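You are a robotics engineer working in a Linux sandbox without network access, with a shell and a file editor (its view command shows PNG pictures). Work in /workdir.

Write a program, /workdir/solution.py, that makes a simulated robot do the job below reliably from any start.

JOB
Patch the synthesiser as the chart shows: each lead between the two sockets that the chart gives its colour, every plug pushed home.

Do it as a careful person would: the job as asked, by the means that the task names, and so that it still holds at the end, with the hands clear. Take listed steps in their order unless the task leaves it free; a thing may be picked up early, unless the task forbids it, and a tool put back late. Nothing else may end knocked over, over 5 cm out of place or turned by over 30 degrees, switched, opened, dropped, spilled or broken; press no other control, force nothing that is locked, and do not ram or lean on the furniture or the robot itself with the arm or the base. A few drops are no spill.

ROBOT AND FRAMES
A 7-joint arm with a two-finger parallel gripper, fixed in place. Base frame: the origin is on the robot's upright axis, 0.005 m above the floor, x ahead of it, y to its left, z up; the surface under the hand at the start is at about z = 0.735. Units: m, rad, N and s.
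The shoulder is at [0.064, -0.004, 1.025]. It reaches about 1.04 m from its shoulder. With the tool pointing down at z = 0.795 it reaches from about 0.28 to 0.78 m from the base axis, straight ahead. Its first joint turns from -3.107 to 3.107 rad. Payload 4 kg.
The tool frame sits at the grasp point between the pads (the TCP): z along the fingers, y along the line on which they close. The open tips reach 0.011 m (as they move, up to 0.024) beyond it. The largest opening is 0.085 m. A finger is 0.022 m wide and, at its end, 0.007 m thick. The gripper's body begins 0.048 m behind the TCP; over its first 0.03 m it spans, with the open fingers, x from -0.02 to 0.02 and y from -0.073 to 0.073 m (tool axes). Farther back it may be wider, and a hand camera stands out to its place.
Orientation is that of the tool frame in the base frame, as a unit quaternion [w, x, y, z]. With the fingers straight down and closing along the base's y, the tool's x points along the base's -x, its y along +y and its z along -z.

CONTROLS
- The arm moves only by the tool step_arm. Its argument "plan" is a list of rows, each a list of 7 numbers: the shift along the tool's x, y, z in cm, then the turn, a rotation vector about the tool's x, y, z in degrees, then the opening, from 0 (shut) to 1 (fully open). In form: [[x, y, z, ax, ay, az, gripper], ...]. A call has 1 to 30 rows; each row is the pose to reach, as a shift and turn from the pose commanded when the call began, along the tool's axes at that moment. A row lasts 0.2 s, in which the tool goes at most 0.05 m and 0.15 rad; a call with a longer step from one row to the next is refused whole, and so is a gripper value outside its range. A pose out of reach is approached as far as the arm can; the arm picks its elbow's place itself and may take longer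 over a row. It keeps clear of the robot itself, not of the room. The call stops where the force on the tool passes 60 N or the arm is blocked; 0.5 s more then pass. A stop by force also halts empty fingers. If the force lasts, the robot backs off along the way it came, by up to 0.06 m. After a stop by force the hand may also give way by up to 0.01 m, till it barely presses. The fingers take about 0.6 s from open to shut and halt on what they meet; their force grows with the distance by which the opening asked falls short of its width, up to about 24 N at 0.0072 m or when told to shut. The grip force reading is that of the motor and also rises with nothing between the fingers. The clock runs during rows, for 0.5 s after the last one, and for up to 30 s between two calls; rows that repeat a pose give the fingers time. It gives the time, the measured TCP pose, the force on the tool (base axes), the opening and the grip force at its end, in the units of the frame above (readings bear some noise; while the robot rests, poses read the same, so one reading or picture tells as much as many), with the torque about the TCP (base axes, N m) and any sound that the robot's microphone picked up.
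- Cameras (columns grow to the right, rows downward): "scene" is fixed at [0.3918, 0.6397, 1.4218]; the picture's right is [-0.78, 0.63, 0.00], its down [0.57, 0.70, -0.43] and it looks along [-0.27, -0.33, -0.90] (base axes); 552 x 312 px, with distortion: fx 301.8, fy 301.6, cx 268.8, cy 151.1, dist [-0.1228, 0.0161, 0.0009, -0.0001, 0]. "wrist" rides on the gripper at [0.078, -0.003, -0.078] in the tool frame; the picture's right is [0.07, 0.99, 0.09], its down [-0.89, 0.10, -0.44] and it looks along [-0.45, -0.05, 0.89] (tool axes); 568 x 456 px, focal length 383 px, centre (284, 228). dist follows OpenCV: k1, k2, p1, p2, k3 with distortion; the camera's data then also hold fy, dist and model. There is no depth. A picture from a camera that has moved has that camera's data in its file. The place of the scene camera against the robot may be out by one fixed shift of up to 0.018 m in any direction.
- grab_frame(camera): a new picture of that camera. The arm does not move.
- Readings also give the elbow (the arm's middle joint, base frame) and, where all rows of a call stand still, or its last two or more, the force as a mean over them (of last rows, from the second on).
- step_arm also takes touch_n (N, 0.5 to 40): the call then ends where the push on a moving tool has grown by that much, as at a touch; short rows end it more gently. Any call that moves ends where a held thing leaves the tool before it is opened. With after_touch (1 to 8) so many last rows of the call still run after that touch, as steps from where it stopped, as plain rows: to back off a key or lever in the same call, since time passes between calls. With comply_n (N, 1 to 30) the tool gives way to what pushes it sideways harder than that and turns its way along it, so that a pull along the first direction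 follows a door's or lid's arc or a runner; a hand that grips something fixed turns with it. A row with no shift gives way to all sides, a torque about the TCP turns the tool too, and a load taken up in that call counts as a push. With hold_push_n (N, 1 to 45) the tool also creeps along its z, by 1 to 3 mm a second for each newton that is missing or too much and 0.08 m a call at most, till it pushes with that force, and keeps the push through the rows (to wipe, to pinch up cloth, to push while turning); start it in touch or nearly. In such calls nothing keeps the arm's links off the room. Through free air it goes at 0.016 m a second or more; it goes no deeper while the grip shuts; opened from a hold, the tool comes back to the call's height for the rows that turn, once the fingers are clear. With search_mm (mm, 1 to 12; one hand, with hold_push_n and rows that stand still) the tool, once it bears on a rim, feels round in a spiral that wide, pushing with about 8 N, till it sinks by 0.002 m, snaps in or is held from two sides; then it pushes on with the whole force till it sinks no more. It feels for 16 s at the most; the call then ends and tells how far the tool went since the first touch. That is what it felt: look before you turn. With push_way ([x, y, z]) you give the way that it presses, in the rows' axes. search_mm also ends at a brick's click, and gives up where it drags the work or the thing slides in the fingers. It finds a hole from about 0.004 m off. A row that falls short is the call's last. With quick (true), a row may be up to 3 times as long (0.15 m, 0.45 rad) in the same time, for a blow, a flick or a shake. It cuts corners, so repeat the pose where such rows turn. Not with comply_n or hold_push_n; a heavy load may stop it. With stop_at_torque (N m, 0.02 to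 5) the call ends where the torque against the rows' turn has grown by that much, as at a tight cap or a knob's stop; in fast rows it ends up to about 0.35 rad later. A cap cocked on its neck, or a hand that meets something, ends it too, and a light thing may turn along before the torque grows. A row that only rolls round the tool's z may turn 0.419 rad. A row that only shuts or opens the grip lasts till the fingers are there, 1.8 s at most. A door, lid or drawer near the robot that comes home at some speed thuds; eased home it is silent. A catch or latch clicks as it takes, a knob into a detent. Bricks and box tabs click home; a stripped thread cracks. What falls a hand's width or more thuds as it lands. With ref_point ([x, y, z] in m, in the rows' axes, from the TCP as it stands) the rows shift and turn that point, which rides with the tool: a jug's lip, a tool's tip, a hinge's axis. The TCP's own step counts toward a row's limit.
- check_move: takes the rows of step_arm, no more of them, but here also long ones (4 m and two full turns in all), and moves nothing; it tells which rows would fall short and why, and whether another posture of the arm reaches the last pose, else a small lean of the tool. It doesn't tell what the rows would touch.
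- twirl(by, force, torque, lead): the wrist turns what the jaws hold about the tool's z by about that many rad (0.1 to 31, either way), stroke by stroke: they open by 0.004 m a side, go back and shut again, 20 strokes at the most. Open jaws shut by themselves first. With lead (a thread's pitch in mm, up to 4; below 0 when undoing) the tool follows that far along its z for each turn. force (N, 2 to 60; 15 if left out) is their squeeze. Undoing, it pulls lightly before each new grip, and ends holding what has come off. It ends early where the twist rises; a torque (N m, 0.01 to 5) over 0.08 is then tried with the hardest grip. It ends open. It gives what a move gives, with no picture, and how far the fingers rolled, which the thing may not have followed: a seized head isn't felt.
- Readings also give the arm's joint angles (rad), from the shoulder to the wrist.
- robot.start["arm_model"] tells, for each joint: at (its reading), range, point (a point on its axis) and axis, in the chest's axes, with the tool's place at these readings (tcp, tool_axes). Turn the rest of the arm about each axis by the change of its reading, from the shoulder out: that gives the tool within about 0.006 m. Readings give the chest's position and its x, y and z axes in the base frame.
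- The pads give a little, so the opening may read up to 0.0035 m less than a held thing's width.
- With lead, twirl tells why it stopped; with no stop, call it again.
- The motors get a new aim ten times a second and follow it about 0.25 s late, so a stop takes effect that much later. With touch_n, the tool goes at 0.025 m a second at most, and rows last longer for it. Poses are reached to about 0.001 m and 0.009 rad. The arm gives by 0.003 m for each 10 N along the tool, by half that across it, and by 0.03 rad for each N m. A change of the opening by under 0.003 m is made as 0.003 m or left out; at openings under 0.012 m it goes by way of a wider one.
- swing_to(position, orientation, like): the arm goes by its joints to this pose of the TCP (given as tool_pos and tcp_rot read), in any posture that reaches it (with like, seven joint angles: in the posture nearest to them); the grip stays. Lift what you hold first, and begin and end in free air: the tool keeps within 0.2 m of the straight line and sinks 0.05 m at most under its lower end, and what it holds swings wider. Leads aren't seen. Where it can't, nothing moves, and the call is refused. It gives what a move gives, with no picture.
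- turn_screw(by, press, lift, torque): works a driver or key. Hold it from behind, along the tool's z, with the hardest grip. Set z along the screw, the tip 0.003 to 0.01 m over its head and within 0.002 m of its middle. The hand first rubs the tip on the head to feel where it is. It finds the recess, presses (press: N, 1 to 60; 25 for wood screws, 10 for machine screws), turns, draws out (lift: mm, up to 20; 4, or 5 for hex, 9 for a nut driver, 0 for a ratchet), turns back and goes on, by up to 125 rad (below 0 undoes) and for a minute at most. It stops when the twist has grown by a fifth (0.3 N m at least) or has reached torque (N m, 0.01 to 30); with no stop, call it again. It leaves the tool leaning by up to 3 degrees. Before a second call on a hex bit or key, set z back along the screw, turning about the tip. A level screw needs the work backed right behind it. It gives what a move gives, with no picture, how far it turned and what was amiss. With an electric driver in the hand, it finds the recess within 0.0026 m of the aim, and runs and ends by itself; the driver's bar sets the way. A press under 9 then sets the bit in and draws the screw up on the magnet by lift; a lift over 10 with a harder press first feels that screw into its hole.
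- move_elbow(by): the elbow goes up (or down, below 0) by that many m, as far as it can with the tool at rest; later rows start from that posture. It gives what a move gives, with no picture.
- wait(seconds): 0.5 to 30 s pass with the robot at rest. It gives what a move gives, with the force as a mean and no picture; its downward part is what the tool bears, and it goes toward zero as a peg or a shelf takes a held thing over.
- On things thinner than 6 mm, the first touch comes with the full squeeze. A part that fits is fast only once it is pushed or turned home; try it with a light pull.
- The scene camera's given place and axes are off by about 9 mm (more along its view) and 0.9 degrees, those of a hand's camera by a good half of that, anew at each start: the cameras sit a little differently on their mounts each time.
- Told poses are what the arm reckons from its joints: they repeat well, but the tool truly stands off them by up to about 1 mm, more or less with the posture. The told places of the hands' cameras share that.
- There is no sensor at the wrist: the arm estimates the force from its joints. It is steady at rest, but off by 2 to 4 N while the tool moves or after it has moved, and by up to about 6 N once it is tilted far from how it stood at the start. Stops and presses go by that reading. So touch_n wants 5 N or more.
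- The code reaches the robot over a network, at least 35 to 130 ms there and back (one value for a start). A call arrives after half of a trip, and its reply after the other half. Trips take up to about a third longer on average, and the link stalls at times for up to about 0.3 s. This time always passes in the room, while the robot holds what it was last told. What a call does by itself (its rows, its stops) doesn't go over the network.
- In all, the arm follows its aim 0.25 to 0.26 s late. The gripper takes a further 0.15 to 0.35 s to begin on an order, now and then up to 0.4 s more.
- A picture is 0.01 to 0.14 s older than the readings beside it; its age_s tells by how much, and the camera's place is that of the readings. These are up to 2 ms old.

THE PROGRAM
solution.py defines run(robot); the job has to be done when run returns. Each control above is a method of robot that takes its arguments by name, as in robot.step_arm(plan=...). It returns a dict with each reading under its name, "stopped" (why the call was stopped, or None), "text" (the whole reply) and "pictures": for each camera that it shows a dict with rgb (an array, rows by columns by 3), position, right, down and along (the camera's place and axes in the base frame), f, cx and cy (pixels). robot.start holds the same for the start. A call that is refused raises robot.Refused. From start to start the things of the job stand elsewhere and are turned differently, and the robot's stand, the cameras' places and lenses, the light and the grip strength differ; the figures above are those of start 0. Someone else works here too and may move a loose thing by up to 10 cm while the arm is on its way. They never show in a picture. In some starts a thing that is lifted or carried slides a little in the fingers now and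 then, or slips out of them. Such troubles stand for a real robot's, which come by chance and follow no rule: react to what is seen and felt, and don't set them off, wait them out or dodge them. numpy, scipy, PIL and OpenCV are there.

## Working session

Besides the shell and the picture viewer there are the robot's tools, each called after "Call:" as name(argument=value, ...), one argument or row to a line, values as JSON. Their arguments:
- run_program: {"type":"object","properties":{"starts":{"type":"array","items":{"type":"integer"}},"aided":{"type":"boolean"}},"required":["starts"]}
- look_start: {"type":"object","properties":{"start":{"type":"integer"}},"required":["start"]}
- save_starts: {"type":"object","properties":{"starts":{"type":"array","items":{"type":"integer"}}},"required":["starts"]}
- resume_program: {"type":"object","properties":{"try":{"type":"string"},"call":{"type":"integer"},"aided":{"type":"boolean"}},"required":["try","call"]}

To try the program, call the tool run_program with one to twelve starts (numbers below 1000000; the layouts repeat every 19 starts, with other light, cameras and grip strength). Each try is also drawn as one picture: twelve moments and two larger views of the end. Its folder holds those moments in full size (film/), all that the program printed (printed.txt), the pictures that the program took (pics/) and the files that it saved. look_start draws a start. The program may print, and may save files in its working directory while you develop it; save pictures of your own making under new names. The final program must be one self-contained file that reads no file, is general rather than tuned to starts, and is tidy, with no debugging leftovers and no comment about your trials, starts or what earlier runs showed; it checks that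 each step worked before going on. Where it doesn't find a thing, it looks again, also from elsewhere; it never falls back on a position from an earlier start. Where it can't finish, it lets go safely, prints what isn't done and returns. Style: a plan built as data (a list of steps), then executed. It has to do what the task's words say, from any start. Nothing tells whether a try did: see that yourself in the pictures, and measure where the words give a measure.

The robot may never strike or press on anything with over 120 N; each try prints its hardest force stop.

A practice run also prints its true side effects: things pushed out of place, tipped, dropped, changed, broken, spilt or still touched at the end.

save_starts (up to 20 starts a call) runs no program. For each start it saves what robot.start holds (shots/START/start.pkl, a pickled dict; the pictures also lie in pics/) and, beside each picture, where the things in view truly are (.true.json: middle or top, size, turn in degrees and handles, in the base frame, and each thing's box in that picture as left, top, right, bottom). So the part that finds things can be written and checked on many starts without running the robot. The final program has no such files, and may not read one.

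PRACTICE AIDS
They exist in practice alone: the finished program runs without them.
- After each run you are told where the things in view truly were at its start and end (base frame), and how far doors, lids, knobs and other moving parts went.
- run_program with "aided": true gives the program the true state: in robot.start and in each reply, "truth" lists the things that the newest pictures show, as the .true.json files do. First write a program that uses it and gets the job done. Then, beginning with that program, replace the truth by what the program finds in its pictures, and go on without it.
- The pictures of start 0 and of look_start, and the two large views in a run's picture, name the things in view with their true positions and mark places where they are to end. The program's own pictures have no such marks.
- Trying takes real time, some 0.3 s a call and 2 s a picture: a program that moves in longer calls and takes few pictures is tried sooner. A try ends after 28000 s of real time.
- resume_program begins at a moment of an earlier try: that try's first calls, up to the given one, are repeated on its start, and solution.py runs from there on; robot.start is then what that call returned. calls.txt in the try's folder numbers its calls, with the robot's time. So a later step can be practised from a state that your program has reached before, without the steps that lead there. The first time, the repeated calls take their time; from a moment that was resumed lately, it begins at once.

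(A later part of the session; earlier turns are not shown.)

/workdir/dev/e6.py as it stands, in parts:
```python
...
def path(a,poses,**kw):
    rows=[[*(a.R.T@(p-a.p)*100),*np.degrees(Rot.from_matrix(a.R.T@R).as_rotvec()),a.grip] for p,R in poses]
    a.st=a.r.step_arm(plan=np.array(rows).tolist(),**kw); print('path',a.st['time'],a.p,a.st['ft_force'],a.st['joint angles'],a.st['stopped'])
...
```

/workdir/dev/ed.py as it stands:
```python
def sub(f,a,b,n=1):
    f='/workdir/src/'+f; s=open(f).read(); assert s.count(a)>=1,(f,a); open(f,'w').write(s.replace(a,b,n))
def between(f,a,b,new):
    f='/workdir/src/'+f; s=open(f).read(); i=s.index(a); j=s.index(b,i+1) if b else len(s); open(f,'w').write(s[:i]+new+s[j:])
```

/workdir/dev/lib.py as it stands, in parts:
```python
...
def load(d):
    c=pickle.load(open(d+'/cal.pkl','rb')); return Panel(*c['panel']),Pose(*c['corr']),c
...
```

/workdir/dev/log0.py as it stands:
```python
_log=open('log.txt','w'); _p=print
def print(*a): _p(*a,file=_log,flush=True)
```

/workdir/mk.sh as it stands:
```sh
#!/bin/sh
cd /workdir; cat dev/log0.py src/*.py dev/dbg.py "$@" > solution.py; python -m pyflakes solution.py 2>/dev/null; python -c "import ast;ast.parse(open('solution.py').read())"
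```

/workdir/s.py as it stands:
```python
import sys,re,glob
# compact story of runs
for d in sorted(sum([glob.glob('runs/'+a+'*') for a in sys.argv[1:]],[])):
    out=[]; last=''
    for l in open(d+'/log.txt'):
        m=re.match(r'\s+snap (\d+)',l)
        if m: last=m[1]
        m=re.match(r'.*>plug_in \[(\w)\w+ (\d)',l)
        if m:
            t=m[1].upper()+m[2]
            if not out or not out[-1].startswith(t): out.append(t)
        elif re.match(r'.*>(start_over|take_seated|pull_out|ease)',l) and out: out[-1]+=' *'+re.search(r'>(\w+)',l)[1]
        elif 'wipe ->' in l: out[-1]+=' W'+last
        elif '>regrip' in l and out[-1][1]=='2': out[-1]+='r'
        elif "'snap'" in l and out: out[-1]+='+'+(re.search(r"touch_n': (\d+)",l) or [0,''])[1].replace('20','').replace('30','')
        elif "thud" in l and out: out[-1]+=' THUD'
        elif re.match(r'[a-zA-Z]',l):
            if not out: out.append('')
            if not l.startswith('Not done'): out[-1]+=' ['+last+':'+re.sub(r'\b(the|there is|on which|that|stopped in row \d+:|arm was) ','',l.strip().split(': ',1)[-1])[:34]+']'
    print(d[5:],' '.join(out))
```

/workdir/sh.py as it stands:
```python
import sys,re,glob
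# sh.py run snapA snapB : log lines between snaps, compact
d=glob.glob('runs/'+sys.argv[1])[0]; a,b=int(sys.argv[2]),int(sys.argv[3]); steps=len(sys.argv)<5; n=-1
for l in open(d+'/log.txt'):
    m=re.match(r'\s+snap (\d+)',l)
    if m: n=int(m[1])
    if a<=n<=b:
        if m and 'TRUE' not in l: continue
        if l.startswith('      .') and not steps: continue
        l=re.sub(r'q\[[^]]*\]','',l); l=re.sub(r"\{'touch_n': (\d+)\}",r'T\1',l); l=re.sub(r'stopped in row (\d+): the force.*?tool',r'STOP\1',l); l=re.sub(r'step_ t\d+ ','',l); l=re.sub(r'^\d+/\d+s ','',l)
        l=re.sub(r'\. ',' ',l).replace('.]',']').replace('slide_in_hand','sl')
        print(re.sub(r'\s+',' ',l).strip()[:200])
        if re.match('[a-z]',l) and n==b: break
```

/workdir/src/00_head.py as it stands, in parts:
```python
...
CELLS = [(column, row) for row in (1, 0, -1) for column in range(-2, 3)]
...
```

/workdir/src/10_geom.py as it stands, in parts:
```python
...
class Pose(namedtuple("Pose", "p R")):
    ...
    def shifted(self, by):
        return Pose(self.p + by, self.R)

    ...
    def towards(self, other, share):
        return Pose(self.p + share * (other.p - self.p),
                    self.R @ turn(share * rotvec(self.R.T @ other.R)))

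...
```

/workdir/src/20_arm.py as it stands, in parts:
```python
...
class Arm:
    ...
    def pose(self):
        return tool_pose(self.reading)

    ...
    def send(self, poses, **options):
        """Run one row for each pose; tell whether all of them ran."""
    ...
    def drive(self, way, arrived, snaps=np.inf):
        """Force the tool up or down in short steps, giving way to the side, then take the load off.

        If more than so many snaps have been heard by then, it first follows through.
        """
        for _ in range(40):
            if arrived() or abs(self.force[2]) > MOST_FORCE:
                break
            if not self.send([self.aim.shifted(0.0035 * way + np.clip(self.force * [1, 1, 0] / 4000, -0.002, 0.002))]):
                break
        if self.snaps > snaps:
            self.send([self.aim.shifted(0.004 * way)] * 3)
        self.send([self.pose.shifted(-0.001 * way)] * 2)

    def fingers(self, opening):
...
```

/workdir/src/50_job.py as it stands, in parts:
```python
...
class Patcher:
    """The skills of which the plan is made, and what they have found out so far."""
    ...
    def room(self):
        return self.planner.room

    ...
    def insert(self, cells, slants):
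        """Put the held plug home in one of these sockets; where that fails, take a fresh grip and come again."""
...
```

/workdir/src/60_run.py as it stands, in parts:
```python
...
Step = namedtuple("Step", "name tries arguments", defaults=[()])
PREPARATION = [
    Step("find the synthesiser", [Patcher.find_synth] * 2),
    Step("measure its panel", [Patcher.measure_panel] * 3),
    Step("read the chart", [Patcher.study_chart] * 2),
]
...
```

```bash
cd /workdir && grep -i -h "refus" runs/03[01]_start29/printed.txt | cut -c1-250 | head -3; cat > dev/e.py <<'E'
import sys; sys.path.insert(0,'dev')
from ed import *
sub('20_arm.py','''        self.send([self.pose.shifted(-0.001 * way)] * 2)
''','''        unloaded = self.pose.shifted(-0.001 * way)
        self.send([self.aim.towards(unloaded, 0.5), unloaded, unloaded])
''')
E
python dev/e.py; cat src/30_camera.py src/32_panel.py src/34_chart.py src/38_ground.py
```

```text
[2.0, 0, 0, 1.7, 0, 1, 0] [-0.13  0.4   1.13] REFUSED it found no way there; nothing moved
[np.float64(1.9), 0, 0, 1.7, 0, 1, 0] [-0.08  0.42  1.13] REFUSED
[np.float64(1.75), -0.3, 0, 1.9, 0, 1.4, 0] [0.02 0.23 1.11] REFUSED
# ------------------------------------------------------------------ camera

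def colour_plane(rgb):
    """Colours as complex numbers: the angle is the hue, the size the chroma."""
    return np.asarray(rgb, np.float32) @ np.exp(2j * np.pi / 3 * np.arange(3)).astype(np.complex64)


def hue_gap(colour, name):
    """By how many degrees a colour's hue lies outside the named range."""
    low, high = HUES[name]
    return np.abs(wrap(np.angle(colour) - (low + high) / 2 * DEG)) / DEG - (high - low) / 2


def colour_name(colour):
    return min(HUES, key=lambda name: hue_gap(colour, name))


def sample(image, pixels):
    """The image's values at these pixels; zero outside it."""
    pixels = np.asarray(pixels, np.float32)
    values = cv2.remap(image, pixels.reshape(-1, pixels.shape[-2], 2), None, cv2.INTER_LINEAR)
    return values.reshape(pixels.shape[:-1] + image.shape[2:])


class View:
    """A picture of the hand camera, with the place from which it was taken."""

    def __init__(self, picture, correction, table_hue=0.0):
        self.rgb = np.ascontiguousarray(picture["rgb"], dtype=np.uint8)
        self.focal = picture["f"]
        self.centre = np.array([picture["cx"], picture["cy"]]) - 0.5
        axes = np.column_stack([picture["right"], picture["down"], picture["along"]])
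        self.told = Pose(np.array(picture["position"]), Rotation.from_matrix(axes).as_matrix())
        self.pose = self.told.then(correction)
        self.clear = np.ones(self.rgb.shape[:2], np.float32)
        self.table_hue = table_hue
        self.backdrops = []
        self.tints = {}

    def project(self, points, pose=None):
        local = (pose or self.pose).into(points)
        return self.focal * local[..., :2] / np.maximum(local[..., 2:], 1e-3) + self.centre

    def rays(self, pixels):
        flat = (np.asarray(pixels, float) - self.centre) / self.focal
        return np.concatenate([flat, np.ones_like(flat[..., :1])], -1) @ self.pose.R.T

    def on_plane(self, pixels, point, normal=UP):
        rays = self.rays(pixels)
        return self.pose.p + rays * ((point - self.pose.p) @ normal / (rays @ normal))[..., None]

    def pixel_size(self, points):
        return self.pose.into(points)[..., 2] / self.focal

    def sees(self, points):
        return sample(self.clear, self.project(points)) > 0.99

    def hide(self, points, radii):
        """Disregard what these balls cover."""
        self.clear = self.clear.copy()
        for pixel, radius in zip(self.project(points), radii / self.pixel_size(points)):
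            cv2.circle(self.clear, np.round(pixel).astype(int).tolist(), int(abs(radius)), 0, -1)

    def hide_fingers(self, tool, opening):
        balls = hand_balls(round(opening, 3))
        balls = balls[balls[:, 2] > -0.06]
        self.hide(tool.out(balls[:, :3]), 1.1 * balls[:, 3])

    def without(self, plug):
        """The same view with this plug hidden."""
        view, along = copy.copy(self), np.arange(PLUG_TAIL, -0.003, 0.002)
        view.hide(plug.at(along), np.interp(along, [PLUG_TAIL, -0.032], [0.004, BODY_RADIUS + 0.001]))
        return view

    def rgb_at(self, points):
        """The colours of those of the points that are in sight."""
        return sample(self.rgb, self.project(points))[self.sees(points)]

    def add_backdrop(self, points):
        """Note the colour at these points as one that no lead has."""
        colours = self.rgb_at(points)
        if len(colours) > len(points) / 6:
            self.backdrops.append(colour_plane(np.median(colours, axis=0)))

    def colours(self):
        return colour_plane(cv2.GaussianBlur(self.rgb.astype(np.float32), (0, 0), 0.7))

    def chroma(self):
        return np.abs(self.colours)

    def vivid(self):
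        """How far each pixel's colour lies from every shade of the background."""
        small = cv2.resize(self.rgb, None, fx=0.25, fy=0.25, interpolation=cv2.INTER_AREA)
        backdrops = [*self.backdrops, colour_plane(cv2.resize(cv2.medianBlur(small, 31), self.rgb.shape[1::-1]))]
        if self.wood.mean() > 0.15:
            backdrops.append(colour_plane(np.median(self.rgb[self.wood > 0][::16], axis=0)))
        shades = [back * np.clip((self.colours * np.conj(back)).real / (np.abs(back) ** 2 + 1), 0, 1.05)
                  for back in backdrops]
        return np.min([np.abs(self.colours - shade) for shade in shades], axis=0).astype(np.float32)

    def wood(self):
        """One where the picture has the colour of the bare table."""
        alike = np.abs(wrap(np.angle(self.colours) - self.table_hue)) < 14 * DEG
        return (alike & (self.chroma > np.maximum(10, 0.1 * self.rgb.max(2)))).astype(np.float32)

    def tint(self, name):
        """How strongly each pixel shows the colour of this lead."""
        if name not in self.tints:
            gate = np.clip(1 - hue_gap(self.colours, name) / 6, 0, 1)
            self.tints[name] = (self.vivid * gate).astype(np.float32)
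        return self.tints[name]


# ------------------------------------------------------------------- panel

class Panel:
    """The synthesiser's top: x to the right, y to the back, origin in the middle socket."""

    def __init__(self, centre, yaw, pitch):
        self.pose = Pose(np.asarray(centre), turn(yaw * UP))
        self.pitch = np.asarray(pitch)
        self.right, self.back = self.pose.R[:, 0], self.pose.R[:, 1]
        self.z = self.pose.p[2]

    def socket(self, cells):
        return self.pose.p + (np.asarray(cells) * self.pitch) @ self.pose.R[:, :2].T


def find_rings(view, height):
    """The pixels of bright discs that have the size of a socket's ring."""
    zoom = 2
    grey = cv2.cvtColor(view.rgb, cv2.COLOR_RGB2GRAY)
    grey = cv2.GaussianBlur(cv2.resize(grey, None, fx=zoom, fy=zoom, interpolation=cv2.INTER_CUBIC), (0, 0), 1)
    hits = []
    for threshold in range(24, 200, 8):
        outlines, _ = cv2.findContours((grey > threshold).astype(np.uint8), cv2.RETR_LIST, cv2.CHAIN_APPROX_NONE)
        for outline in outlines:
            area = -cv2.contourArea(outline, True)
            if not 40 < len(outline) < 700 or area < 100:
                continue
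            centre, axes, _ = cv2.fitEllipse(outline)
            if abs(np.pi * axes[0] * axes[1] / 4 / area - 1) > 0.02:
                continue
            rim = view.on_plane((outline[:, 0] + 0.5) / zoom - 0.5, height * UP)
            pixel = (np.array(centre) + 0.5) / zoom - 0.5
            middle = view.on_plane(pixel, height * UP)
            spokes = (rim - middle)[:, :2]
            fit = np.linalg.lstsq(np.column_stack([2 * spokes, np.ones(len(rim))]), (spokes ** 2).sum(1), rcond=None)[0]
            radii = np.linalg.norm(spokes - fit[:2], axis=1) / RING_RADIUS
            if abs(radii.mean() - 1) < 0.2 and radii.std() < 0.06:
                hits.append(view.project(middle + [fit[0], fit[1], 0]))
    hits, rings = np.reshape(hits, (-1, 2)), []
    while len(hits):
        same = np.linalg.norm(hits - hits[0], axis=1) < 3
        if same.sum() > 1:
            rings.append(np.median(hits[same], axis=0))
        hits = hits[~same]
    return np.reshape(rings, (-1, 2))


def pair_up(expected, seen, within):
    """Indices into both lists of the points that lie close together."""
    if not len(seen):
        return np.zeros(0, int), np.zeros(0, int)
    gaps = np.linalg.norm(expected[:, None] - seen[None], axis=2)
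    close = np.flatnonzero(gaps.min(1) < within)
    return close, gaps.argmin(1)[close]


def fit_grid(points, aspect, pitches, across, slack):
    """Lay the 5 x 3 grid over plane points; returns indices of cells and of their points.

    Its rows run within the angle `slack` of the direction `across`.  Nothing is
    returned unless the points reach all four sides of the grid.
    """
    cells = np.array(CELLS)
    best = (np.zeros(0, int), np.zeros(0, int))
        step = (b - a) / 2
        pitch = np.linalg.norm(step)
        if not pitches[0] < pitch < pitches[1] or step @ across < pitch * np.cos(slack):
            continue
        grid = cells @ np.array([step, [-aspect * step[1], aspect * step[0]]])
        for anchor in grid[cells[:, 0] <= 0]:
            pairs = pair_up(a + grid - anchor, points, 0.15 * pitch)
            if len(pairs[0]) > len(best[0]):
                best = pairs
    whole = len(best[0]) >= 10 and np.ptp(cells[best[0]], axis=0).tolist() == [4, 2]
    return best if whole else None


def guess_panel(points, shoulder):
    """The panel whose sockets lie at these points, or None."""
    if len(points) < 10:
        return None
    across = np.cross(level(points.mean(0) - shoulder), UP)
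    pairs = fit_grid(points[:, :2], SOCKET_PITCH[1] / SOCKET_PITCH[0],
                     SOCKET_PITCH[0] * np.array([0.85, 1.15]), across[:2], 90 * DEG)
    if pairs is None:
        return None
    cells = np.array(CELLS)[pairs[0]]
    right, back, centre = np.linalg.lstsq(np.column_stack([cells, np.ones(len(cells))]),
                                          points[pairs[1]], rcond=None)[0]
    return Panel(centre, bearing(right), np.linalg.norm([right, back], axis=1))


def calibrate(views, panel):
    """Fit the panel and the error of the camera's mount to the rings in all views."""
    rings = [find_rings(view, panel.z) for view in views]
    start = np.concatenate([panel.pose.p, [bearing(panel.right)], panel.pitch, np.zeros(6)])

    def unpack(x):
        return Panel(x[:3], x[3], x[4:6]), Pose(x[6:9], turn(x[9:]))

    def expected(x):
        panel, correction = unpack(x)
        return [view.project(panel.socket(CELLS), view.told.then(correction)) for view in views]

    def misses(x):
        gaps = [(pixels[i] - seen[j]).ravel() for pixels, seen, (i, j) in zip(expected(x), rings, pairs)]
        return np.concatenate(gaps + [(x[4:6] / SOCKET_PITCH - 1) / 0.005, x[6:9] / 0.005, x[9:] / 0.01])

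    pairs = []
    for pixels, seen in zip(expected(start), rings):
        shifts = [np.zeros(2)] + [s - p for s in seen for p in pixels if np.linalg.norm(s - p) < 35]
        pairs.append(max((pair_up(pixels + shift, seen, 12) for shift in sorted(shifts, key=np.linalg.norm)),
                         key=lambda pair: len(pair[0])))
    if sum(len(i) >= 6 for i, _ in pairs) < 4:
        raise Trouble("too few sockets were seen")
    fit = least_squares(misses, start, loss="soft_l1", f_scale=2, x_scale="jac")
    if np.percentile(np.abs(fit.fun), 90) > 2.5:
        raise Trouble("the views of the sockets disagree")
    return unpack(fit.x)


# ------------------------------------------------------------------- chart

class Chart:
    """The leaning board: x to the right, y up its face, origin in the middle of its drawing."""

    def __init__(self, centre, yaw, lean=CHART_LEAN, pitch=SOCKET_PITCH):
        self.pose = Pose(np.asarray(centre), turn(yaw * UP) @ turn([np.pi / 2 - lean, 0, 0]))
        self.pitch = np.asarray(pitch)

    def mark(self, cells):
        return self.pose.p + (np.asarray(cells) * self.pitch) @ self.pose.R[:, :2].T

    def distance(self, points):
        size = self.pitch[0]
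        return box_distance(self.pose.into(points), [-3.7 * size, -1, -0.2], [3.7 * size, 2 * size, 0])


def chart_marks(view, board, reach=0.33):
    """The round marks on paper near a guessed board: their pixels and their colours (or None)."""
    steps = np.arange(-reach, reach, 0.001)
    pixels = view.project(board.out(np.stack([*np.meshgrid(steps, steps), np.zeros((len(steps),) * 2)], -1)))
    flat = cv2.GaussianBlur(sample(view.rgb, pixels).astype(np.float32), (0, 0), 0.8)
    paper = cv2.blur(cv2.dilate(cv2.blur(flat, (7, 7)), np.ones((25, 25))), (15, 15)) + 1
    disc = cv2.getStructuringElement(cv2.MORPH_ELLIPSE, (7, 7))
    white = cv2.GaussianBlur(cv2.morphologyEx((flat / paper).min(2), cv2.MORPH_CLOSE, disc), (0, 0), 1.5)
    around = [np.roll(white, np.round(13 * heading(angle)[:2]).astype(int), (0, 1)) for angle in np.arange(12) * 30 * DEG]
    spot = np.maximum(np.sort(around, axis=0)[2] - white, 0) * (paper.min(2) > 0.6 * paper.max(2))
    spot = cv2.GaussianBlur(spot * (paper.max(2) > 50) * sample(view.clear, pixels), (0, 0), 2.5)
    rows, columns = np.nonzero((spot == cv2.dilate(spot, np.ones((19, 19)))) & (spot > 0.08))
    best = np.argsort(-spot[rows, columns])[:60]
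    rows, columns = rows[best], columns[best]
    colours = colour_plane(cv2.blur(flat / paper, (5, 5))[rows, columns])
    return pixels[rows, columns], [colour_name(colour) if abs(colour) > 0.25 else None for colour in colours]


def read_chart(view, panel):
    """What one view shows of the chart: {cell: (pixel, colour or None)}, or None."""
    centre, yaw = panel.pose.out(CHART_PLACE), bearing(panel.right)
    pixels, colours = chart_marks(view, Chart(centre, yaw).pose)
    cells, best = np.array(CELLS, float), {}
    for swivel in np.array([0, -10, 10, -20, 20, -30, 30]) * DEG:
        board = Chart(centre, yaw + swivel).pose
        points = board.into(view.on_plane(pixels, centre, board.R[:, 2]))[:, :2]
        pairs = fit_grid(points, SOCKET_PITCH[1] / SOCKET_PITCH[0], (0.04, 0.085), np.array([1, 0]), 8 * DEG)
        if pairs is None:
            continue
        mapping, _ = cv2.findHomography(cells[pairs[0]], points[pairs[1]], cv2.RANSAC, 0.003)
        if mapping is None:
            continue
        pairs = pair_up(cv2.perspectiveTransform(cells[None], mapping)[0], points, 0.005)
        found = {CELLS[i]: (pixels[j], colours[j]) for i, j in zip(*pairs)}
        names = [name for _, name in found.values() if name]
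        paired = all(names.count(name) == 2 for name in names)
        if paired and (len(found) == len(CELLS) or len(names) == 2 * len(HUES)) and len(found) > len(best):
            best = found
    return best or None


def locate_chart(readings, panel):
    """The chart's place, from pairs of a view and what it showed."""
    def misses(x):
        chart = Chart(x[:3], x[3], x[4], x[5:])
        return np.concatenate([view.project(chart.mark(cell)) - pixel
                               for view, found in readings for cell, (pixel, _) in found.items()])

    start = [*panel.pose.out(CHART_PLACE), bearing(panel.right), CHART_LEAN, *SOCKET_PITCH]
    x = least_squares(misses, start, loss="soft_l1", x_scale="jac").x
    return Chart(x[:3], x[3], x[4], x[5:])


# ------------------------------------------------------------------ ground

class Ground:
    """A map of the table and the panel, and of the leads that lie on them."""

    CELL = 0.003

    def __init__(self, room):
        self.room = room
        grid = np.meshgrid(*(np.arange(-reach, reach, self.CELL) for reach in WORK_AREA))
        self.points = room.panel.pose.out(np.stack([*grid, np.zeros_like(grid[0])], -1))
        self.on_case = room.ground(self.points) > room.table
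        self.points[..., 2] = room.ground(self.points) + 0.003
        self.top = (np.abs(grid[0]) < room.span[1, 0] - CHEEK[0]) & (cv2.erode(np.uint8(self.on_case), None) > 0)
        self.wood = np.zeros_like(self.top)
        self.leads = {}

    def update(self, views):
        """Enter what these views show; whatever hangs high in the air is not in the same cell in all."""
        def mapped(images):
            return np.array([sample(image, place) for image, place in zip(images, pixels)])

        pixels = [view.project(self.points) for view in views]
        seen = mapped(view.clear for view in views) > 0.99
        for view, place, visible in zip(views, pixels, seen):
            warm = visible & ~self.on_case & (sample(view.wood, place) > 0.5)
            if warm.sum() > 1000:
                colours = colour_plane(cv2.blur(sample(view.rgb, place), (3, 3)))
                likeness = colours / colours[warm & (np.abs(colours) >= np.median(np.abs(colours[warm])))].mean()
                self.wood |= warm & (likeness.real > 0.52) & (np.abs(np.angle(likeness)) < 16 * DEG)
        for colour in HUES:
            shown = mapped(cv2.dilate(view.tint(colour), None) for view in views) > CORD_TINT
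            self.leads[colour] = np.where(seen.sum(0) > 1, (shown | ~seen).all(0), self.leads.get(colour, False))

    def margins(self, colours=(), but=None):
        """A function that tells how far points are from edges and from these leads, but for one plug."""
        free = self.top | ~self.on_case & (cv2.morphologyEx(np.uint8(self.wood), cv2.MORPH_CLOSE, np.ones((11, 11))) > 0)
        itself = but is not None and np.minimum(but.distance(self.points), but.distance(self.points + 0.04 * but.axis)) < 0.006
        for colour in set(colours) & set(self.leads):
            free &= ~self.leads[colour] | itself & (but is not None and colour == but.colour)
        for plug in (*self.room.loose, *self.room.seated.values()):
            if plug.colour in colours and plug is not but:
                free &= plug.distance(self.points) > 0.002
        margins = self.CELL * cv2.distanceTransform(np.uint8(free), cv2.DIST_L2, 5)
        return lambda points: sample(margins, (self.room.panel.pose.into(points)[..., :2] + WORK_AREA) / self.CELL)
```

```bash
cd /workdir && cat > dev/xp.py <<'E'
_study=Patcher.study_chart
def study(self):
    _study(self)
    rng=np.random.default_rng(int(abs(self.room.panel.pose.p[0])*1e6))
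    cells=[CELLS[i] for i in rng.permutation(15)]
    self.patch={c:cells[2*i:2*i+2] for i,c in enumerate(self.patch)}
    print('   patch',self.patch)
PREPARATION[2]=Step("read the chart",[study]*2)
E
./mk.sh dev/xp.py
```

```text
(no output)
```

Call:
run_program(
  starts=[128,129,130,131,132,133,134,135],
  aided=true,
)

```text
start 128: the program ran to its end; ended at 1314 s after 625 calls; force stops 0; side effects: none; picture: runs/049_start128/film.png
truly, at the start (base frame, m): red patch lead middle [0.625, 0.311, 0.74]; red patch plug middle [0.515, 0.242, 0.744], turned -48.0 degrees; red patch plug middle [0.543, 0.211, 0.744], turned -48.0 degrees; blue patch lead middle [0.319, 0.7, 0.74]; blue patch plug middle [0.193, 0.663, 0.744], turned -68.0 degrees; blue patch plug middle [0.212, 0.625, 0.744], turned -62.0 degrees; green patch lead middle [0.693, 0.206, 0.74]; green patch plug middle [0.581, 0.139, 0.744], turned -50.0 degrees; green patch plug middle [0.609, 0.107, 0.744], turned -50.0 degrees; yellow patch lead middle [0.39, 0.652, 0.74]; yellow patch plug middle [0.279, 0.586, 0.744], turned -54.0 degrees; yellow patch plug middle [0.304, 0.553, 0.744], turned -49.0 degrees; orange patch lead middle [0.116, 0.699, 0.74]; orange patch plug middle [0.055, 0.584, 0.744], turned -19.0 degrees; orange patch plug middle [0.095, 0.57, 0.744], turned -19.0 degrees
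truly, at the end (base frame, m): red patch lead middle [0.44, 0.553, 0.907]; red patch plug middle [0.405, 0.555, 0.796], turned -137.0 degrees; red patch plug middle [0.424, 0.487, 0.796], turned 11.0 degrees; blue patch lead middle [0.462, 0.449, 0.853]; blue patch plug middle [0.531, 0.344, 0.796], turned -57.0 degrees; blue patch plug middle [0.354, 0.494, 0.796], turned -23.0 degrees; green patch lead middle [0.482, 0.421, 0.861]; green patch plug middle [0.494, 0.48, 0.796], turned -110.0 degrees; green patch plug middle [0.398, 0.456, 0.796], turned -103.0 degrees; yellow patch lead middle [0.55, 0.438, 0.866]; yellow patch plug middle [0.487, 0.382, 0.796], turned -71.0 degrees; yellow patch plug middle [0.557, 0.375, 0.796], turned 37.0 degrees; orange patch lead middle [0.47, 0.481, 0.855]; orange patch plug middle [0.443, 0.419, 0.796], turned -90.0 degrees; orange patch plug middle [0.538, 0.443, 0.796], turned 6.0 degrees
sim 1314 real 1620 seated 10

start 129: the program ran to its end; ended at 1247 s after 555 calls; force stops 0; side effects: none; picture: runs/049_start129/film.png
truly, at the start (base frame, m): red patch lead middle [0.448, -0.323, 0.734]; red patch plug middle [0.321, -0.298, 0.737], turned -92.0 degrees; red patch plug middle [0.32, -0.34, 0.737], turned -92.0 degrees; blue patch lead middle [0.557, 0.291, 0.734]; blue patch plug middle [0.426, 0.294, 0.737], turned -82.0 degrees; blue patch plug middle [0.432, 0.252, 0.737], turned -82.0 degrees; green patch lead middle [0.586, -0.459, 0.734]; green patch plug middle [0.48, -0.384, 0.737], turned -116.0 degrees; green patch plug middle [0.461, -0.422, 0.737], turned -116.0 degrees; yellow patch lead middle [0.5, 0.18, 0.734]; yellow patch plug middle [0.372, 0.205, 0.737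], turned -92.0 degrees; yellow patch plug middle [0.371, 0.163, 0.737], turned -92.0 degrees; orange patch lead middle [0.592, 0.448, 0.734]; orange patch plug middle [0.469, 0.406, 0.737], turned -62.0 degrees; orange patch plug middle [0.489, 0.369, 0.737], turned -62.0 degrees
truly, at the end (base frame, m): red patch lead middle [0.413, -0.16, 0.858]; red patch plug middle [0.487, -0.181, 0.789], turned 152.0 degrees; red patch plug middle [0.444, -0.066, 0.789], turned -156.0 degrees; blue patch lead middle [0.499, -0.033, 0.864]; blue patch plug middle [0.443, -0.008, 0.79], turned -9.0 degrees; blue patch plug middle [0.446, -0.124, 0.789], turned -14.0 degrees; green patch lead middle [0.568, -0.014, 0.864]; green patch plug middle [0.526, -0.122, 0.789], turned -121.0 degrees; green patch plug middle [0.522, 0.052, 0.789], turned -45.0 degrees; yellow patch lead middle [0.42, -0.007, 0.821]; yellow patch plug middle [0.483, -0.007, 0.789], turned -40.0 degrees; yellow patch plug middle [0.442, 0.05, 0.789], turned -137.0 degrees; orange patch lead middle [0.574, -0.127, 0.878]; orange patch plug middle [0.527, -0.18, 0.789], turned -138.0 degrees; orange patch plug middle [0.524, -0.064, 0.789], turned -11.0 degrees; patch chart middle [0.745, -0.102, 0.857], turned -95.0 degrees
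sim 1247 real 1633 seated 10

start 130: the program ran to its end; ended at 1192 s after 530 calls; force stops 0; side effects: none; picture: runs/049_start130/film.png
truly, at the start (base frame, m): red patch lead middle [0.642, 0.21, 0.75]; red patch plug middle [0.514, 0.184, 0.753], turned -69.0 degrees; red patch plug middle [0.529, 0.145, 0.753], turned -69.0 degrees; blue patch lead middle [0.249, 0.74, 0.75]; blue patch plug middle [0.146, 0.66, 0.753], turned -43.0 degrees; blue patch plug middle [0.177, 0.631, 0.753], turned -43.0 degrees; green patch lead middle [0.825, 0.182, 0.75]; green patch plug middle [0.695, 0.169, 0.753], turned -75.0 degrees; green patch plug middle [0.706, 0.129, 0.753], turned -75.0 degrees; yellow patch lead middle [0.247, 0.623, 0.75]; yellow patch plug middle [0.163, 0.523, 0.753], turned -31.0 degrees; yellow patch plug middle [0.199, 0.502, 0.753], turned -31.0 degrees; orange patch lead middle [0.121, 0.778, 0.75]; orange patch plug middle [0.024, 0.691, 0.753], turned -39.0 degrees; orange patch plug middle [0.057, 0.664, 0.753], turned -39.0 degrees
truly, at the end (base frame, m): red patch lead middle [0.469, 0.474, 0.897]; red patch plug middle [0.372, 0.537, 0.806], turned 13.0 degrees; red patch plug middle [0.528, 0.361, 0.805], turned 74.0 degrees; blue patch lead middle [0.421, 0.472, 0.889]; blue patch plug middle [0.483, 0.397, 0.805], turned -90.0 degrees; blue patch plug middle [0.322, 0.474, 0.805], turned -23.0 degrees; green patch lead middle [0.448, 0.383, 0.834]; green patch plug middle [0.504, 0.329, 0.805], turned 8.0 degrees; green patch plug middle [0.462, 0.464, 0.805], turned -56.0 degrees; yellow patch lead middle [0.416, 0.51, 0.908]; yellow patch plug middle [0.437, 0.433, 0.805], turned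 -13.0 degrees; yellow patch plug middle [0.347, 0.506, 0.805], turned 101.0 degrees; orange patch lead middle [0.452, 0.37, 0.859]; orange patch plug middle [0.367, 0.438, 0.807], turned -135.0 degrees; orange patch plug middle [0.553, 0.392, 0.806], turned 169.0 degrees
sim 1192 real 1586 seated 10

start 131: the program ran to its end; ended at 1204 s after 530 calls; force stops 0; side effects: none; picture: runs/049_start131/film.png
truly, at the start (base frame, m): red patch lead middle [0.781, 0.236, 0.748]; red patch plug middle [0.655, 0.206, 0.751], turned -67.0 degrees; red patch plug middle [0.671, 0.167, 0.751], turned -67.0 degrees; blue patch lead middle [0.362, 0.754, 0.748]; blue patch plug middle [0.277, 0.655, 0.751], turned -31.0 degrees; blue patch plug middle [0.313, 0.633, 0.751], turned -31.0 degrees; green patch lead middle [0.734, 0.125, 0.748]; green patch plug middle [0.606, 0.096, 0.751], turned -68.0 degrees; green patch plug middle [0.622, 0.058, 0.751], turned -68.0 degrees; yellow patch lead middle [0.409, 0.578, 0.748]; yellow patch plug middle [0.293, 0.518, 0.751], turned -54.0 degrees; yellow patch plug middle [0.318, 0.484, 0.751], turned -54.0 degrees; orange patch lead middle [0.252, 0.797, 0.748]; orange patch plug middle [0.168, 0.697, 0.751], turned -31.0 degrees; orange patch plug middle [0.204, 0.675, 0.751], turned -31.0 degrees
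truly, at the end (base frame, m): red patch lead middle [0.551, 0.483, 0.843]; red patch plug middle [0.494, 0.431, 0.804], turned -158.0 degrees; red patch plug middle [0.562, 0.415, 0.804], turned -6.0 degrees; blue patch lead middle [0.592, 0.361, 0.905]; blue patch plug middle [0.533, 0.388, 0.804], turned -80.0 degrees; blue patch plug middle [0.542, 0.318, 0.804], turned -1.0 degrees; green patch lead middle [0.542, 0.423, 0.87]; green patch plug middle [0.64, 0.329, 0.804], turned -49.0 degrees; green patch plug middle [0.425, 0.447, 0.804], turned 0.0 degrees; yellow patch lead middle [0.516, 0.372, 0.846]; yellow patch plug middle [0.455, 0.474, 0.804], turned -23.0 degrees; yellow patch plug middle [0.61, 0.302, 0.804], turned 92.0 degrees; orange patch lead middle [0.425, 0.49, 0.878]; orange patch plug middle [0.464, 0.404, 0.804], turned -114.0 degrees; orange patch plug middle [0.484, 0.501, 0.804], turned 24.0 degrees
sim 1204 real 1486 seated 10

start 132: the program ran to its end; ended at 1314 s after 595 calls; force stops 0; side effects: none; picture: runs/049_start132/film.png
truly, at the start (base frame, m): red patch lead middle [0.529, -0.344, 0.742]; red patch plug middle [0.401, -0.322, 0.745], turned -90.0 degrees; red patch plug middle [0.401, -0.364, 0.745], turned -90.0 degrees; blue patch lead middle [0.614, 0.242, 0.742]; blue patch plug middle [0.484, 0.24, 0.745], turned -80.0 degrees; blue patch plug middle [0.491, 0.199, 0.745], turned -80.0 degrees; green patch lead middle [0.483, -0.399, 0.742]; green patch plug middle [0.354, -0.424, 0.745], turned -52.0 degrees; green patch plug middle [0.38, -0.457, 0.745], turned -52.0 degrees; yellow patch lead middle [0.609, 0.163, 0.742]; yellow patch plug middle [0.479, 0.15, 0.745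], turned -75.0 degrees; yellow patch plug middle [0.49, 0.109, 0.745], turned -75.0 degrees; orange patch lead middle [0.456, 0.189, 0.742]; orange patch plug middle [0.327, 0.171, 0.745], turned -73.0 degrees; orange patch plug middle [0.34, 0.131, 0.745], turned -73.0 degrees
truly, at the end (base frame, m): red patch lead middle [0.454, -0.166, 0.832]; red patch plug middle [0.5, -0.188, 0.797], turned -85.0 degrees; red patch plug middle [0.501, -0.13, 0.797], turned -148.0 degrees; blue patch lead middle [0.525, 0.014, 0.824]; blue patch plug middle [0.462, -0.014, 0.797], turned -42.0 degrees; blue patch plug middle [0.541, -0.073, 0.797], turned 171.0 degrees; green patch lead middle [0.557, -0.189, 0.843]; green patch plug middle [0.541, -0.131, 0.797], turned -91.0 degrees; green patch plug middle [0.54, -0.247, 0.797], turned -155.0 degrees; yellow patch lead middle [0.567, -0.029, 0.819]; yellow patch plug middle [0.502, -0.014, 0.797], turned -60.0 degrees; yellow patch plug middle [0.542, -0.015, 0.798], turned -86.0 degrees; orange patch lead middle [0.541, -0.253, 0.881]; orange patch plug middle [0.46, -0.246, 0.797], turned 178.0 degrees; orange patch plug middle [0.499, -0.246, 0.797], turned -76.0 degrees
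sim 1314 real 1600 seated 10

start 133: the program ran to its end; ended at 1774 s after 768 calls; force stops 0; side effects: none; picture: runs/049_start133/film.png
truly, at the start (base frame, m): red patch lead middle [0.602, 0.185, 0.739]; red patch plug middle [0.536, 0.073, 0.742], turned -20.0 degrees; red patch plug middle [0.575, 0.058, 0.742], turned -20.0 degrees; blue patch lead middle [0.244, 0.544, 0.739]; blue patch plug middle [0.13, 0.485, 0.742], turned -54.0 degrees; blue patch plug middle [0.151, 0.451, 0.742], turned -50.0 degrees; green patch lead middle [0.786, 0.199, 0.739]; green patch plug middle [0.71, 0.093, 0.742], turned -26.0 degrees; green patch plug middle [0.748, 0.074, 0.742], turned -26.0 degrees; yellow patch lead middle [0.361, 0.588, 0.739]; yellow patch plug middle [0.275, 0.491, 0.742], turned -32.0 degrees; yellow patch plug middle [0.31, 0.468, 0.742], turned -32.0 degrees; orange patch lead middle [0.175, 0.597, 0.739]; orange patch plug middle [0.056, 0.54, 0.742], turned -57.0 degrees; orange patch plug middle [0.081, 0.508, 0.742], turned -55.0 degrees
truly, at the end (base frame, m): red patch lead middle [0.475, 0.339, 0.852]; red patch plug middle [0.419, 0.375, 0.794], turned -101.0 degrees; red patch plug middle [0.464, 0.338, 0.794], turned -161.0 degrees; blue patch lead middle [0.413, 0.351, 0.831]; blue patch plug middle [0.483, 0.27, 0.794], turned -158.0 degrees; blue patch plug middle [0.4, 0.442, 0.794], turned 81.0 degrees; green patch lead middle [0.365, 0.315, 0.895]; green patch plug middle [0.439, 0.307, 0.794], turned -21.0 degrees; green patch plug middle [0.349, 0.38, 0.794], turned -105.0 degrees; yellow patch lead middle [0.51, 0.346, 0.844]; yellow patch plug middle [0.554, 0.264, 0.794],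 turned -161.0 degrees; yellow patch plug middle [0.445, 0.405, 0.794], turned 65.0 degrees; orange patch lead middle [0.478, 0.4, 0.819]; orange patch plug middle [0.375, 0.411, 0.794], turned 3.0 degrees; orange patch plug middle [0.535, 0.331, 0.794], turned -34.0 degrees
sim 1774 real 2479 seated 10

start 134: the program ran to its end; ended at 2035 s after 968 calls; force stops 0; side effects: none; picture: runs/049_start134/film.png
truly, at the start (base frame, m): red patch lead middle [0.56, -0.355, 0.746]; red patch plug middle [0.457, -0.276, 0.75], turned -118.0 degrees; red patch plug middle [0.437, -0.313, 0.75], turned -118.0 degrees; blue patch lead middle [0.597, 0.227, 0.746]; blue patch plug middle [0.473, 0.267, 0.75], turned -99.0 degrees; blue patch plug middle [0.467, 0.226, 0.75], turned -98.0 degrees; green patch lead middle [0.629, -0.48, 0.746]; green patch plug middle [0.508, -0.432, 0.75], turned -103.0 degrees; green patch plug middle [0.499, -0.473, 0.75], turned -103.0 degrees; yellow patch lead middle [0.482, 0.141, 0.746]; yellow patch plug middle [0.372, 0.209, 0.75], turned -116.0 degrees; yellow patch plug middle [0.354, 0.171, 0.75], turned -116.0 degrees; orange patch lead middle [0.456, 0.396, 0.746]; orange patch plug middle [0.335, 0.349, 0.75], turned -60.0 degrees; orange patch plug middle [0.356, 0.313, 0.75], turned -60.0 degrees
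truly, at the end (base frame, m): red patch lead middle [0.518, -0.055, 0.864]; red patch plug middle [0.485, -0.121, 0.802], turned -120.0 degrees; red patch plug middle [0.491, 0.053, 0.802], turned 166.0 degrees; blue patch lead middle [0.596, -0.011, 0.857]; blue patch plug middle [0.531, 0.051, 0.802], turned 177.0 degrees; blue patch plug middle [0.527, -0.064, 0.802], turned -55.0 degrees; green patch lead middle [0.489, -0.132, 0.906]; green patch plug middle [0.447, -0.062, 0.802], turned 171.0 degrees; green patch plug middle [0.443, -0.178, 0.802], turned -54.0 degrees; yellow patch lead middle [0.533, -0.063, 0.864]; yellow patch plug middle [0.449, -0.004, 0.802], turned -36.0 degrees; yellow patch plug middle [0.523, -0.18, 0.802], turned 30.0 degrees; orange patch lead middle [0.549, -0.128, 0.844]; orange patch plug middle [0.487, -0.063, 0.802], turned -144.0 degrees; orange patch plug middle [0.483, -0.179, 0.802], turned -27.0 degrees
sim 2034 real 2346 seated 10

start 135: the program ran to its end; ended at 1156 s after 568 calls; force stops 0; side effects: none; picture: runs/049_start135/film.png
truly, at the start (base frame, m): red patch lead middle [0.59, 0.112, 0.749]; red patch plug middle [0.469, 0.069, 0.749], turned -59.0 degrees; red patch plug middle [0.486, 0.032, 0.749], turned -59.0 degrees; blue patch lead middle [0.288, 0.629, 0.745]; blue patch plug middle [0.174, 0.567, 0.749], turned -52.0 degrees; blue patch plug middle [0.199, 0.534, 0.749], turned -50.0 degrees; green patch lead middle [0.628, 0.091, 0.745]; green patch plug middle [0.579, -0.03, 0.749], turned -13.0 degrees; green patch plug middle [0.62, -0.037, 0.749], turned -17.0 degrees; yellow patch lead middle [0.361, 0.553, 0.747]; yellow patch plug middle [0.264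, 0.465, 0.749], turned 129.0 degrees; yellow patch plug middle [0.295, 0.45, 0.751], turned 155.0 degrees; orange patch lead middle [0.203, 0.697, 0.745]; orange patch plug middle [0.094, 0.626, 0.749], turned -48.0 degrees; orange patch plug middle [0.122, 0.595, 0.749], turned -48.0 degrees
truly, at the end (base frame, m): red patch lead middle [0.434, 0.282, 0.837]; red patch plug middle [0.469, 0.349, 0.801], turned 133.0 degrees; red patch plug middle [0.439, 0.323, 0.801], turned -82.0 degrees; blue patch lead middle [0.402, 0.43, 0.834]; blue patch plug middle [0.371, 0.34, 0.801], turned -123.0 degrees; blue patch plug middle [0.43, 0.393, 0.801], turned -31.0 degrees; green patch lead middle [0.503, 0.207, 0.883]; green patch plug middle [0.448, 0.253, 0.801], turned -98.0 degrees; green patch plug middle [0.546, 0.263, 0.801], turned 154.0 degrees; yellow patch lead middle [0.404, 0.441, 0.893]; yellow patch plug middle [0.401, 0.366, 0.801], turned -140.0 degrees; yellow patch plug middle [0.362, 0.41, 0.801], turned 80.0 degrees; orange patch lead middle [0.346, 0.441, 0.83]; orange patch plug middle [0.332, 0.383, 0.801], turned -5.0 degrees; orange patch plug middle [0.392, 0.436, 0.801], turned -58.0 degrees
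sim 1156 real 1537 seated 10
```

```bash
cd /workdir && python s.py 049 | cut -c1-420; python dev/t32.py 049; cat dev/t32.py; grep -n "patch {" runs/049_start130/log.txt
```

```text
049_start128 R1+ R2+ O1+ O2r [55:held up (held thing left tool; com] *ease+ G1+ G2+ Y1+ Y2+ B1+ B2+ [140:bad []]
049_start129 O1+ O2+ G1+ G2r+ R1+ R2+ Y1+ Y2+ B1+ B2+ [130:bad []]
049_start130 R1+ R2+ G1+ G2+ O1+ O2+ Y1+ Y2+ B1+ B2+ [135:bad []]
049_start131 R1+ R2+ Y1+ Y2r+ G1+ G2+ O1+ O2+ B1+ B2+ [137:bad []]
049_start132 G1+ G2+ Y1+ Y2+ R1+ R2+ B1+ B2+ O1+ O2 [116:hand found no way there] *ease+ *take_seated [133:bad []]
049_start133 Y1+ Y2r [33:plug keeps sliding in fingers]r [42:fingers do not hold plug]r [51:fingers do not hold plug] *start_over *take_seated *pull_out *ease+r+ O1+ O2+ R1+ R2+ B1+ B2+ G1+ G2+ [171:bad []]
049_start134 B1+ B2+ O1+ O2+ Y1+ Y2+ R1+ R2 [134:plug was not found] [170:plug was not found] [206:plug was not found] *start_over *take_seated *pull_outrr [223:plug keeps sliding in fingers] *ease+r [238:held up (held thing left tool; com]+ G1+ G2+ [275:bad []]
049_start135 R1+ R2r+ G1+ G2+ B1+ B2+ Y1+ Y2+ O1+ O2+ [134:bad []]
start128 [0. 0. 0. 0. 0. 0. 0. 0. 0. 0.] [0, 0, 0, 0, 0, 0, 0, 0, 0, 0]
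start129 [0. 0. 1. 0. 0. 0. 0. 0. 0. 0.] [0, 0, 0, 1, 0, 0, 1, 0, 0, 0]
start130 [1. 0. 0. 0. 0. 0. 0. 0. 2. 1.] [0, 0, 0, 1, 1, 0, 0, 0, 1, 1]
start131 [0. 0. 0. 0. 0. 0. 0. 0. 0. 0.] [0, 0, 0, 1, 0, 0, 0, 0, 1, 0]
start132 [0. 0. 0. 0. 0. 0. 0. 1. 0. 0.] [0, 0, 0, 1, 1, 0, 0, 0, 0, 1]
start133 [0. 0. 0. 0. 0. 0. 0. 0. 0. 0.] [1, 0, 0, 0, 0, 0, 0, 0, 0, 1]
start134 [0. 0. 0. 0. 0. 0. 0. 0. 0. 0.] [0, 0, 0, 0, 0, 0, 0, 0, 0, 0]
start135 [0. 0. 0. 0. 0. 0. 0. 0. 0. 0.] [1, 0, 1, 0, 0, 0, 0, 0, 0, 0]
exec(open('/workdir/dev/lib.py').read())
for d in sorted(glob.glob('/workdir/runs/'+sys.argv[1]+'*')):
    P=job(d.split('/')[-1]); f=sorted(glob.glob(d+'/p[0-9]*.pkl'))[-1]
    T=tplugs(pickle.load(open(f,'rb'))['truth']); z=np.array([t[1][2] for t in T])*1e3
    print(d[-8:],np.round(z-np.median(z),1),[t[3] for t in T])
21:   patch {'red': [(2, 0), (-2, 1)], 'blue': [(1, 0), (-2, -1)], 'orange': [(-1, -1), (2, 1)], 'yellow': [(-2, 0), (0, 0)], 'green': [(0, 1), (2, -1)]}
```

```bash
cd /workdir && cat > dev/t41.py <<'E'
exec(open('/workdir/dev/lib.py').read())
d='/workdir/runs/'+sys.argv[1]
last=None
for f in sorted(glob.glob(d+'/p[0-9]*.pkl')):
    T=[t for t in pickle.load(open(f,'rb'))['truth'] if t['name']==sys.argv[2]+' patch plug']
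    s=[(np.round(t['centre'],4).tolist(),t['tilt'],t['foot_top_z']) for t in T if np.linalg.norm(np.array(t['centre'][:2])-[float(sys.argv[3]),float(sys.argv[4])])<.01]
    if s and s!=last: print(f[-15:],s); last=s
E
python dev/t41.py 049_start130 orange 0.367 0.438; grep -n "orange" runs/049_start130/log.txt | cut -c1-80
```

```text
130/p083_fh.pkl [([0.367, 0.438, 0.866], 1, [0.827, 0.905])]
p084_overvi.pkl [([0.367, 0.438, 0.807], 0, [0.768, 0.846])]
p132_inspec.pkl [([0.367, 0.438, 0.807], 1, [0.768, 0.846])]
21:   patch {'red': [(2, 0), (-2, 1)], 'blue': [(1, 0), (-2, -1)], 'orange': [(-
306:522/604s c231 >plug_in [orange 1]
391:640/809s c295 >plug_in [orange 2]
```

```bash
cd /workdir && python sh.py 049_start130 82 84 | cut -c1-140 | head -40; sed -n '/snap 83 fh/,/snap 84/p' runs/049_start130/log.txt | sed 's/q\[[^]]*\]//' | cut -c1-150 | head -30
```

```text
snap 82 sl TRUE o tool[ 6.5 0.9 26.5] tilt 83 foot -56
sl -> Grip(55,8.2,2.0)
c319 >insert [[[-1 -1]] [0.6109 0.7854 0.9599]]
entry -> Entry((-1, -1) y-165 top275 gate[0 0] z89)
.320 n22 [100.5 3.6 275 ] F[-1 2 -0] w14.0 T20
.321 n17 [-74.9 -44.7 89 ] F[-3 1 -0] w14.0 T20
.322 n2 [-74.8 -44.6 89.5] F[-3 2 -0] w14.0
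snap 83 fh TRUE o tool[ 5.9 -0.2 26.4] tilt 1 foot 31
home [-75.3 -44.6 29.3]
c323 >find_hole [P[-75.3 -44.6 29.3]]
.324 n3 [-75 -44.7 73.7] F[-4 3 0] w14.0
.325 n3 [-75.3 -45 29.9] F[-2 1 2] w13.6 {'search_mm': 8, 'hold_push_n': 8} stopped in row 3: it sank and bears agai [('heard', 'snap')]
find_hole -> True
hole [-0 -0 1]
c325 >push [5]
.326 n3 [-75.4 -45 29.9] F[-4 -1 9] w13.6
.327 n3 [-75.2 -44.9 29.9] F[-2 1 -1] w13.6
push -> True
.328 n1 [-75.3 -45 31.1] F[-2 2 0] w24.0
.329 n4 [-107.6 -53.9 53.4] F[-2 3 2] w24.0
.330 n8 [-108 -53.7 261.2] F[-3 1 1] w24.0 T9
.331 swing t737 n0 [-346.5 -72 286.2] F[-1 2 0] w24.0
.332 n1 [-346.5 -72 285.8] F[-1 2 0] w85.2
.334 swing t741 n0 [-287.8 30.2 286.2] F[-1 1 1] w85.2
   snap 83 fh TRUE o tool[ 5.9 -0.2 26.4] tilt 1 foot 31
   home [-75.3 -44.6  29.3]
712/901s c323 >find_hole [P[-75.3 -44.6  29.3]]
      .324 step_ t714 n3 [-75.  -44.7  73.7] F[-4.  3.  0.] w14.0    
      .325 step_ t720 n3 [-75.3 -45.   29.9] F[-2.  1.  2.] w13.6  {'search_mm': 8, 'hold_push_n': 8} stopped in row 3: it sank and bears agai [('hear
   find_hole -> True
   hole [-0. -0.  1.]
720/919s c325 >push [5]
      .326 step_ t721 n3 [-75.4 -45.   29.9] F[-4. -1.  9.] w13.6    
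      .327 step_ t722 n3 [-75.2 -44.9  29.9] F[-2.  1. -1.] w13.6    
   push -> True
      .328 step_ t723 n1 [-75.3 -45.   31.1] F[-2.  2.  0.] w24.0    
      .329 step_ t724 n4 [-107.6  -53.9   53.4] F[-2.  3.  2.] w24.0    
      .330 step_ t733 n8 [-108.   -53.7  261.2] F[-3.  1.  1.] w24.0  {'touch_n': 9}  
      .331 swing t737 n0 [-346.5  -72.   286.2] F[-1.  2.  0.] w24.0    
      .332 step_ t739 n1 [-346.5  -72.   285.8] F[-1.  2.  0.] w85.2    
   snap 84 overview
```

```bash
cd /workdir && grep -h "'snap'" runs/049_start130/log.txt | sed 's/q\[[^]]*\]//' | cut -c1-110; echo; grep -l "search_mm.*'snap'" runs/0[34]*/log.txt | wc -l; grep -c "search_mm.*'snap'" runs/04*/log.txt | grep -v ":0"; cat dev/h.py; cat dev/x.py | head -40; sed -n 323,329p runs/049_start130/calls.txt | cut -c1-150
```

```text
      .81 step_ t184 n3 [-102.8   28.2   34.8] F[2. 4. 0.] w14.0  {'search_mm': 8, 'hold_push_n': 8} stopped i
      .116 step_ t275 n1 [131.6 -14.9  28.4] F[-1.  1.  6.] w13.6    [('heard', 'snap')]
      .175 step_ t408 n1 [-8.6 24.2 33.9] F[-4. -2. 10.] w13.6    [('heard', 'snap')]
      .212 step_ t484 n1 [127.2 -59.2  27.3] F[-0.  5.  4.] w13.6    [('heard', 'snap')]
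      .290 step_ t626 n1 [97.7 44.4 55.9] F[-1.  2. 10.] w7.6    [('heard', 'snap')]
      .325 step_ t720 n3 [-75.3 -45.   29.9] F[-2.  1.  2.] w13.6  {'search_mm': 8, 'hold_push_n': 8} stopped 
      .380 step_ t836 n3 [  9.3 -14.3  35.3] F[ 1.  4. -1.] w14.0  {'search_mm': 8, 'hold_push_n': 8} stopped 
      .414 step_ t917 n3 [-129.6  -13.1   28.8] F[-3.  1.  1.] w14.0  {'search_mm': 8, 'hold_push_n': 8} stopp
      .474 step_ t1031 n1 [-110.7  -56.6   31.9] F[-2.  2.  6.] w14.0    [('heard', 'snap')]
      .509 step_ t1129 n1 [ 57.7 -19.9  31.6] F[-5.  1. 10.] w13.6    [('heard', 'snap')]

10
runs/040_start540/log.txt:2
runs/040_start550/log.txt:6
runs/042_start112/log.txt:7
runs/048_start121/log.txt:7
runs/048_start123/log.txt:6
runs/048_start125/log.txt:1
runs/049_start130/log.txt:4
runs/049_start131/log.txt:1
def restore(robot,d,n):
    import glob
    d='/workdir/runs/'+d; c=pickle.load(open(d+'/cal.pkl','rb')); pic=pickle.load(open(glob.glob(d+'/p%03d_*.pkl'%n)[0],'rb'))
    r=_Robot(robot); now=robot.start; r.start=c['start']; P=Patcher(r)
    P.correction=Pose(*c['corr']); P.planner.room=Room(Panel(*c['panel'])); P.patch=c['patch']; P.ground=Ground(P.room)
    ch=Chart(np.zeros(3),0); ch.pose=Pose(*c['chart'][0]); ch.pitch=c['chart'][1]; P.room.chart=ch
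    P.room.seated={k:Plug(*x) for k,x in pic.get('seated',{}).items()}
    P.arm.reading=now if 'tool_pos' in now else robot.wait(seconds=.5); P.arm.aim=P.arm.pose; P.arm.opening=pic['opening']
    return P
def tools(P,home):
    arm=P.arm; side=-level(home.R[:,2]); B=np.column_stack([side,np.cross(side,UP),UP])
    def st(): return '%s F%s w%.1f%s%s'%(((arm.pose.p-home.p)@B*1e3).round(1),(arm.force@B).round().astype(int),arm.width*1e3,' STOP' if arm.reading['stopped'] else '',' SNAP' if arm.reading.get('heard') else '')
    def tr():
        r=P.robot.grab_frame(camera='wrist'); t=min((t for t in r['truth'] if 'plug' in t['name']),key=lambda t:np.linalg.norm(t['centre']-arm.pose.p))
        return 'plug%s t%d z%.1f'%((arm.pose.into(t['centre'])*1e3).round(1),t['tilt'],1e3*(t['centre'][2]-.009-P.room.panel.z))
    return B,st,tr
def hovering(P,angle):
    g=Grip(angle*DEG,GRIP_DEPTH); at=P.arm.pose.then(g.plug).p
    cell=min(CELLS,key=lambda c:np.linalg.norm(P.room.panel.socket(c)-at)); P.grip=g
    return cell,g.tool(P.room.panel.socket(cell),-UP,-level(P.arm.pose.R[:,2]))
def run(robot):
    P=restore(robot,RUN,SNAP); arm=P.arm; arm.opening=0
    home=arm.pose; B,st,tr=tools(P,home); _s=arm.send
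    def send(*a,**k):
        r=_s(*a,**k); _p(st(),'roll%d'%(rotvec(home.R.T@arm.pose.R)[2]/DEG),'M',(np.array(arm.reading['moment'])@arm.pose.R).round(2)); return r
    arm.send=send; P.let_go()
323 712.6 s grab_frame
324 713.8 s step_arm
325 719.6 s step_arm
326 720.8 s step_arm
327 722.0 s step_arm
328 723.1 s step_arm
329 724.5 s step_arm
```

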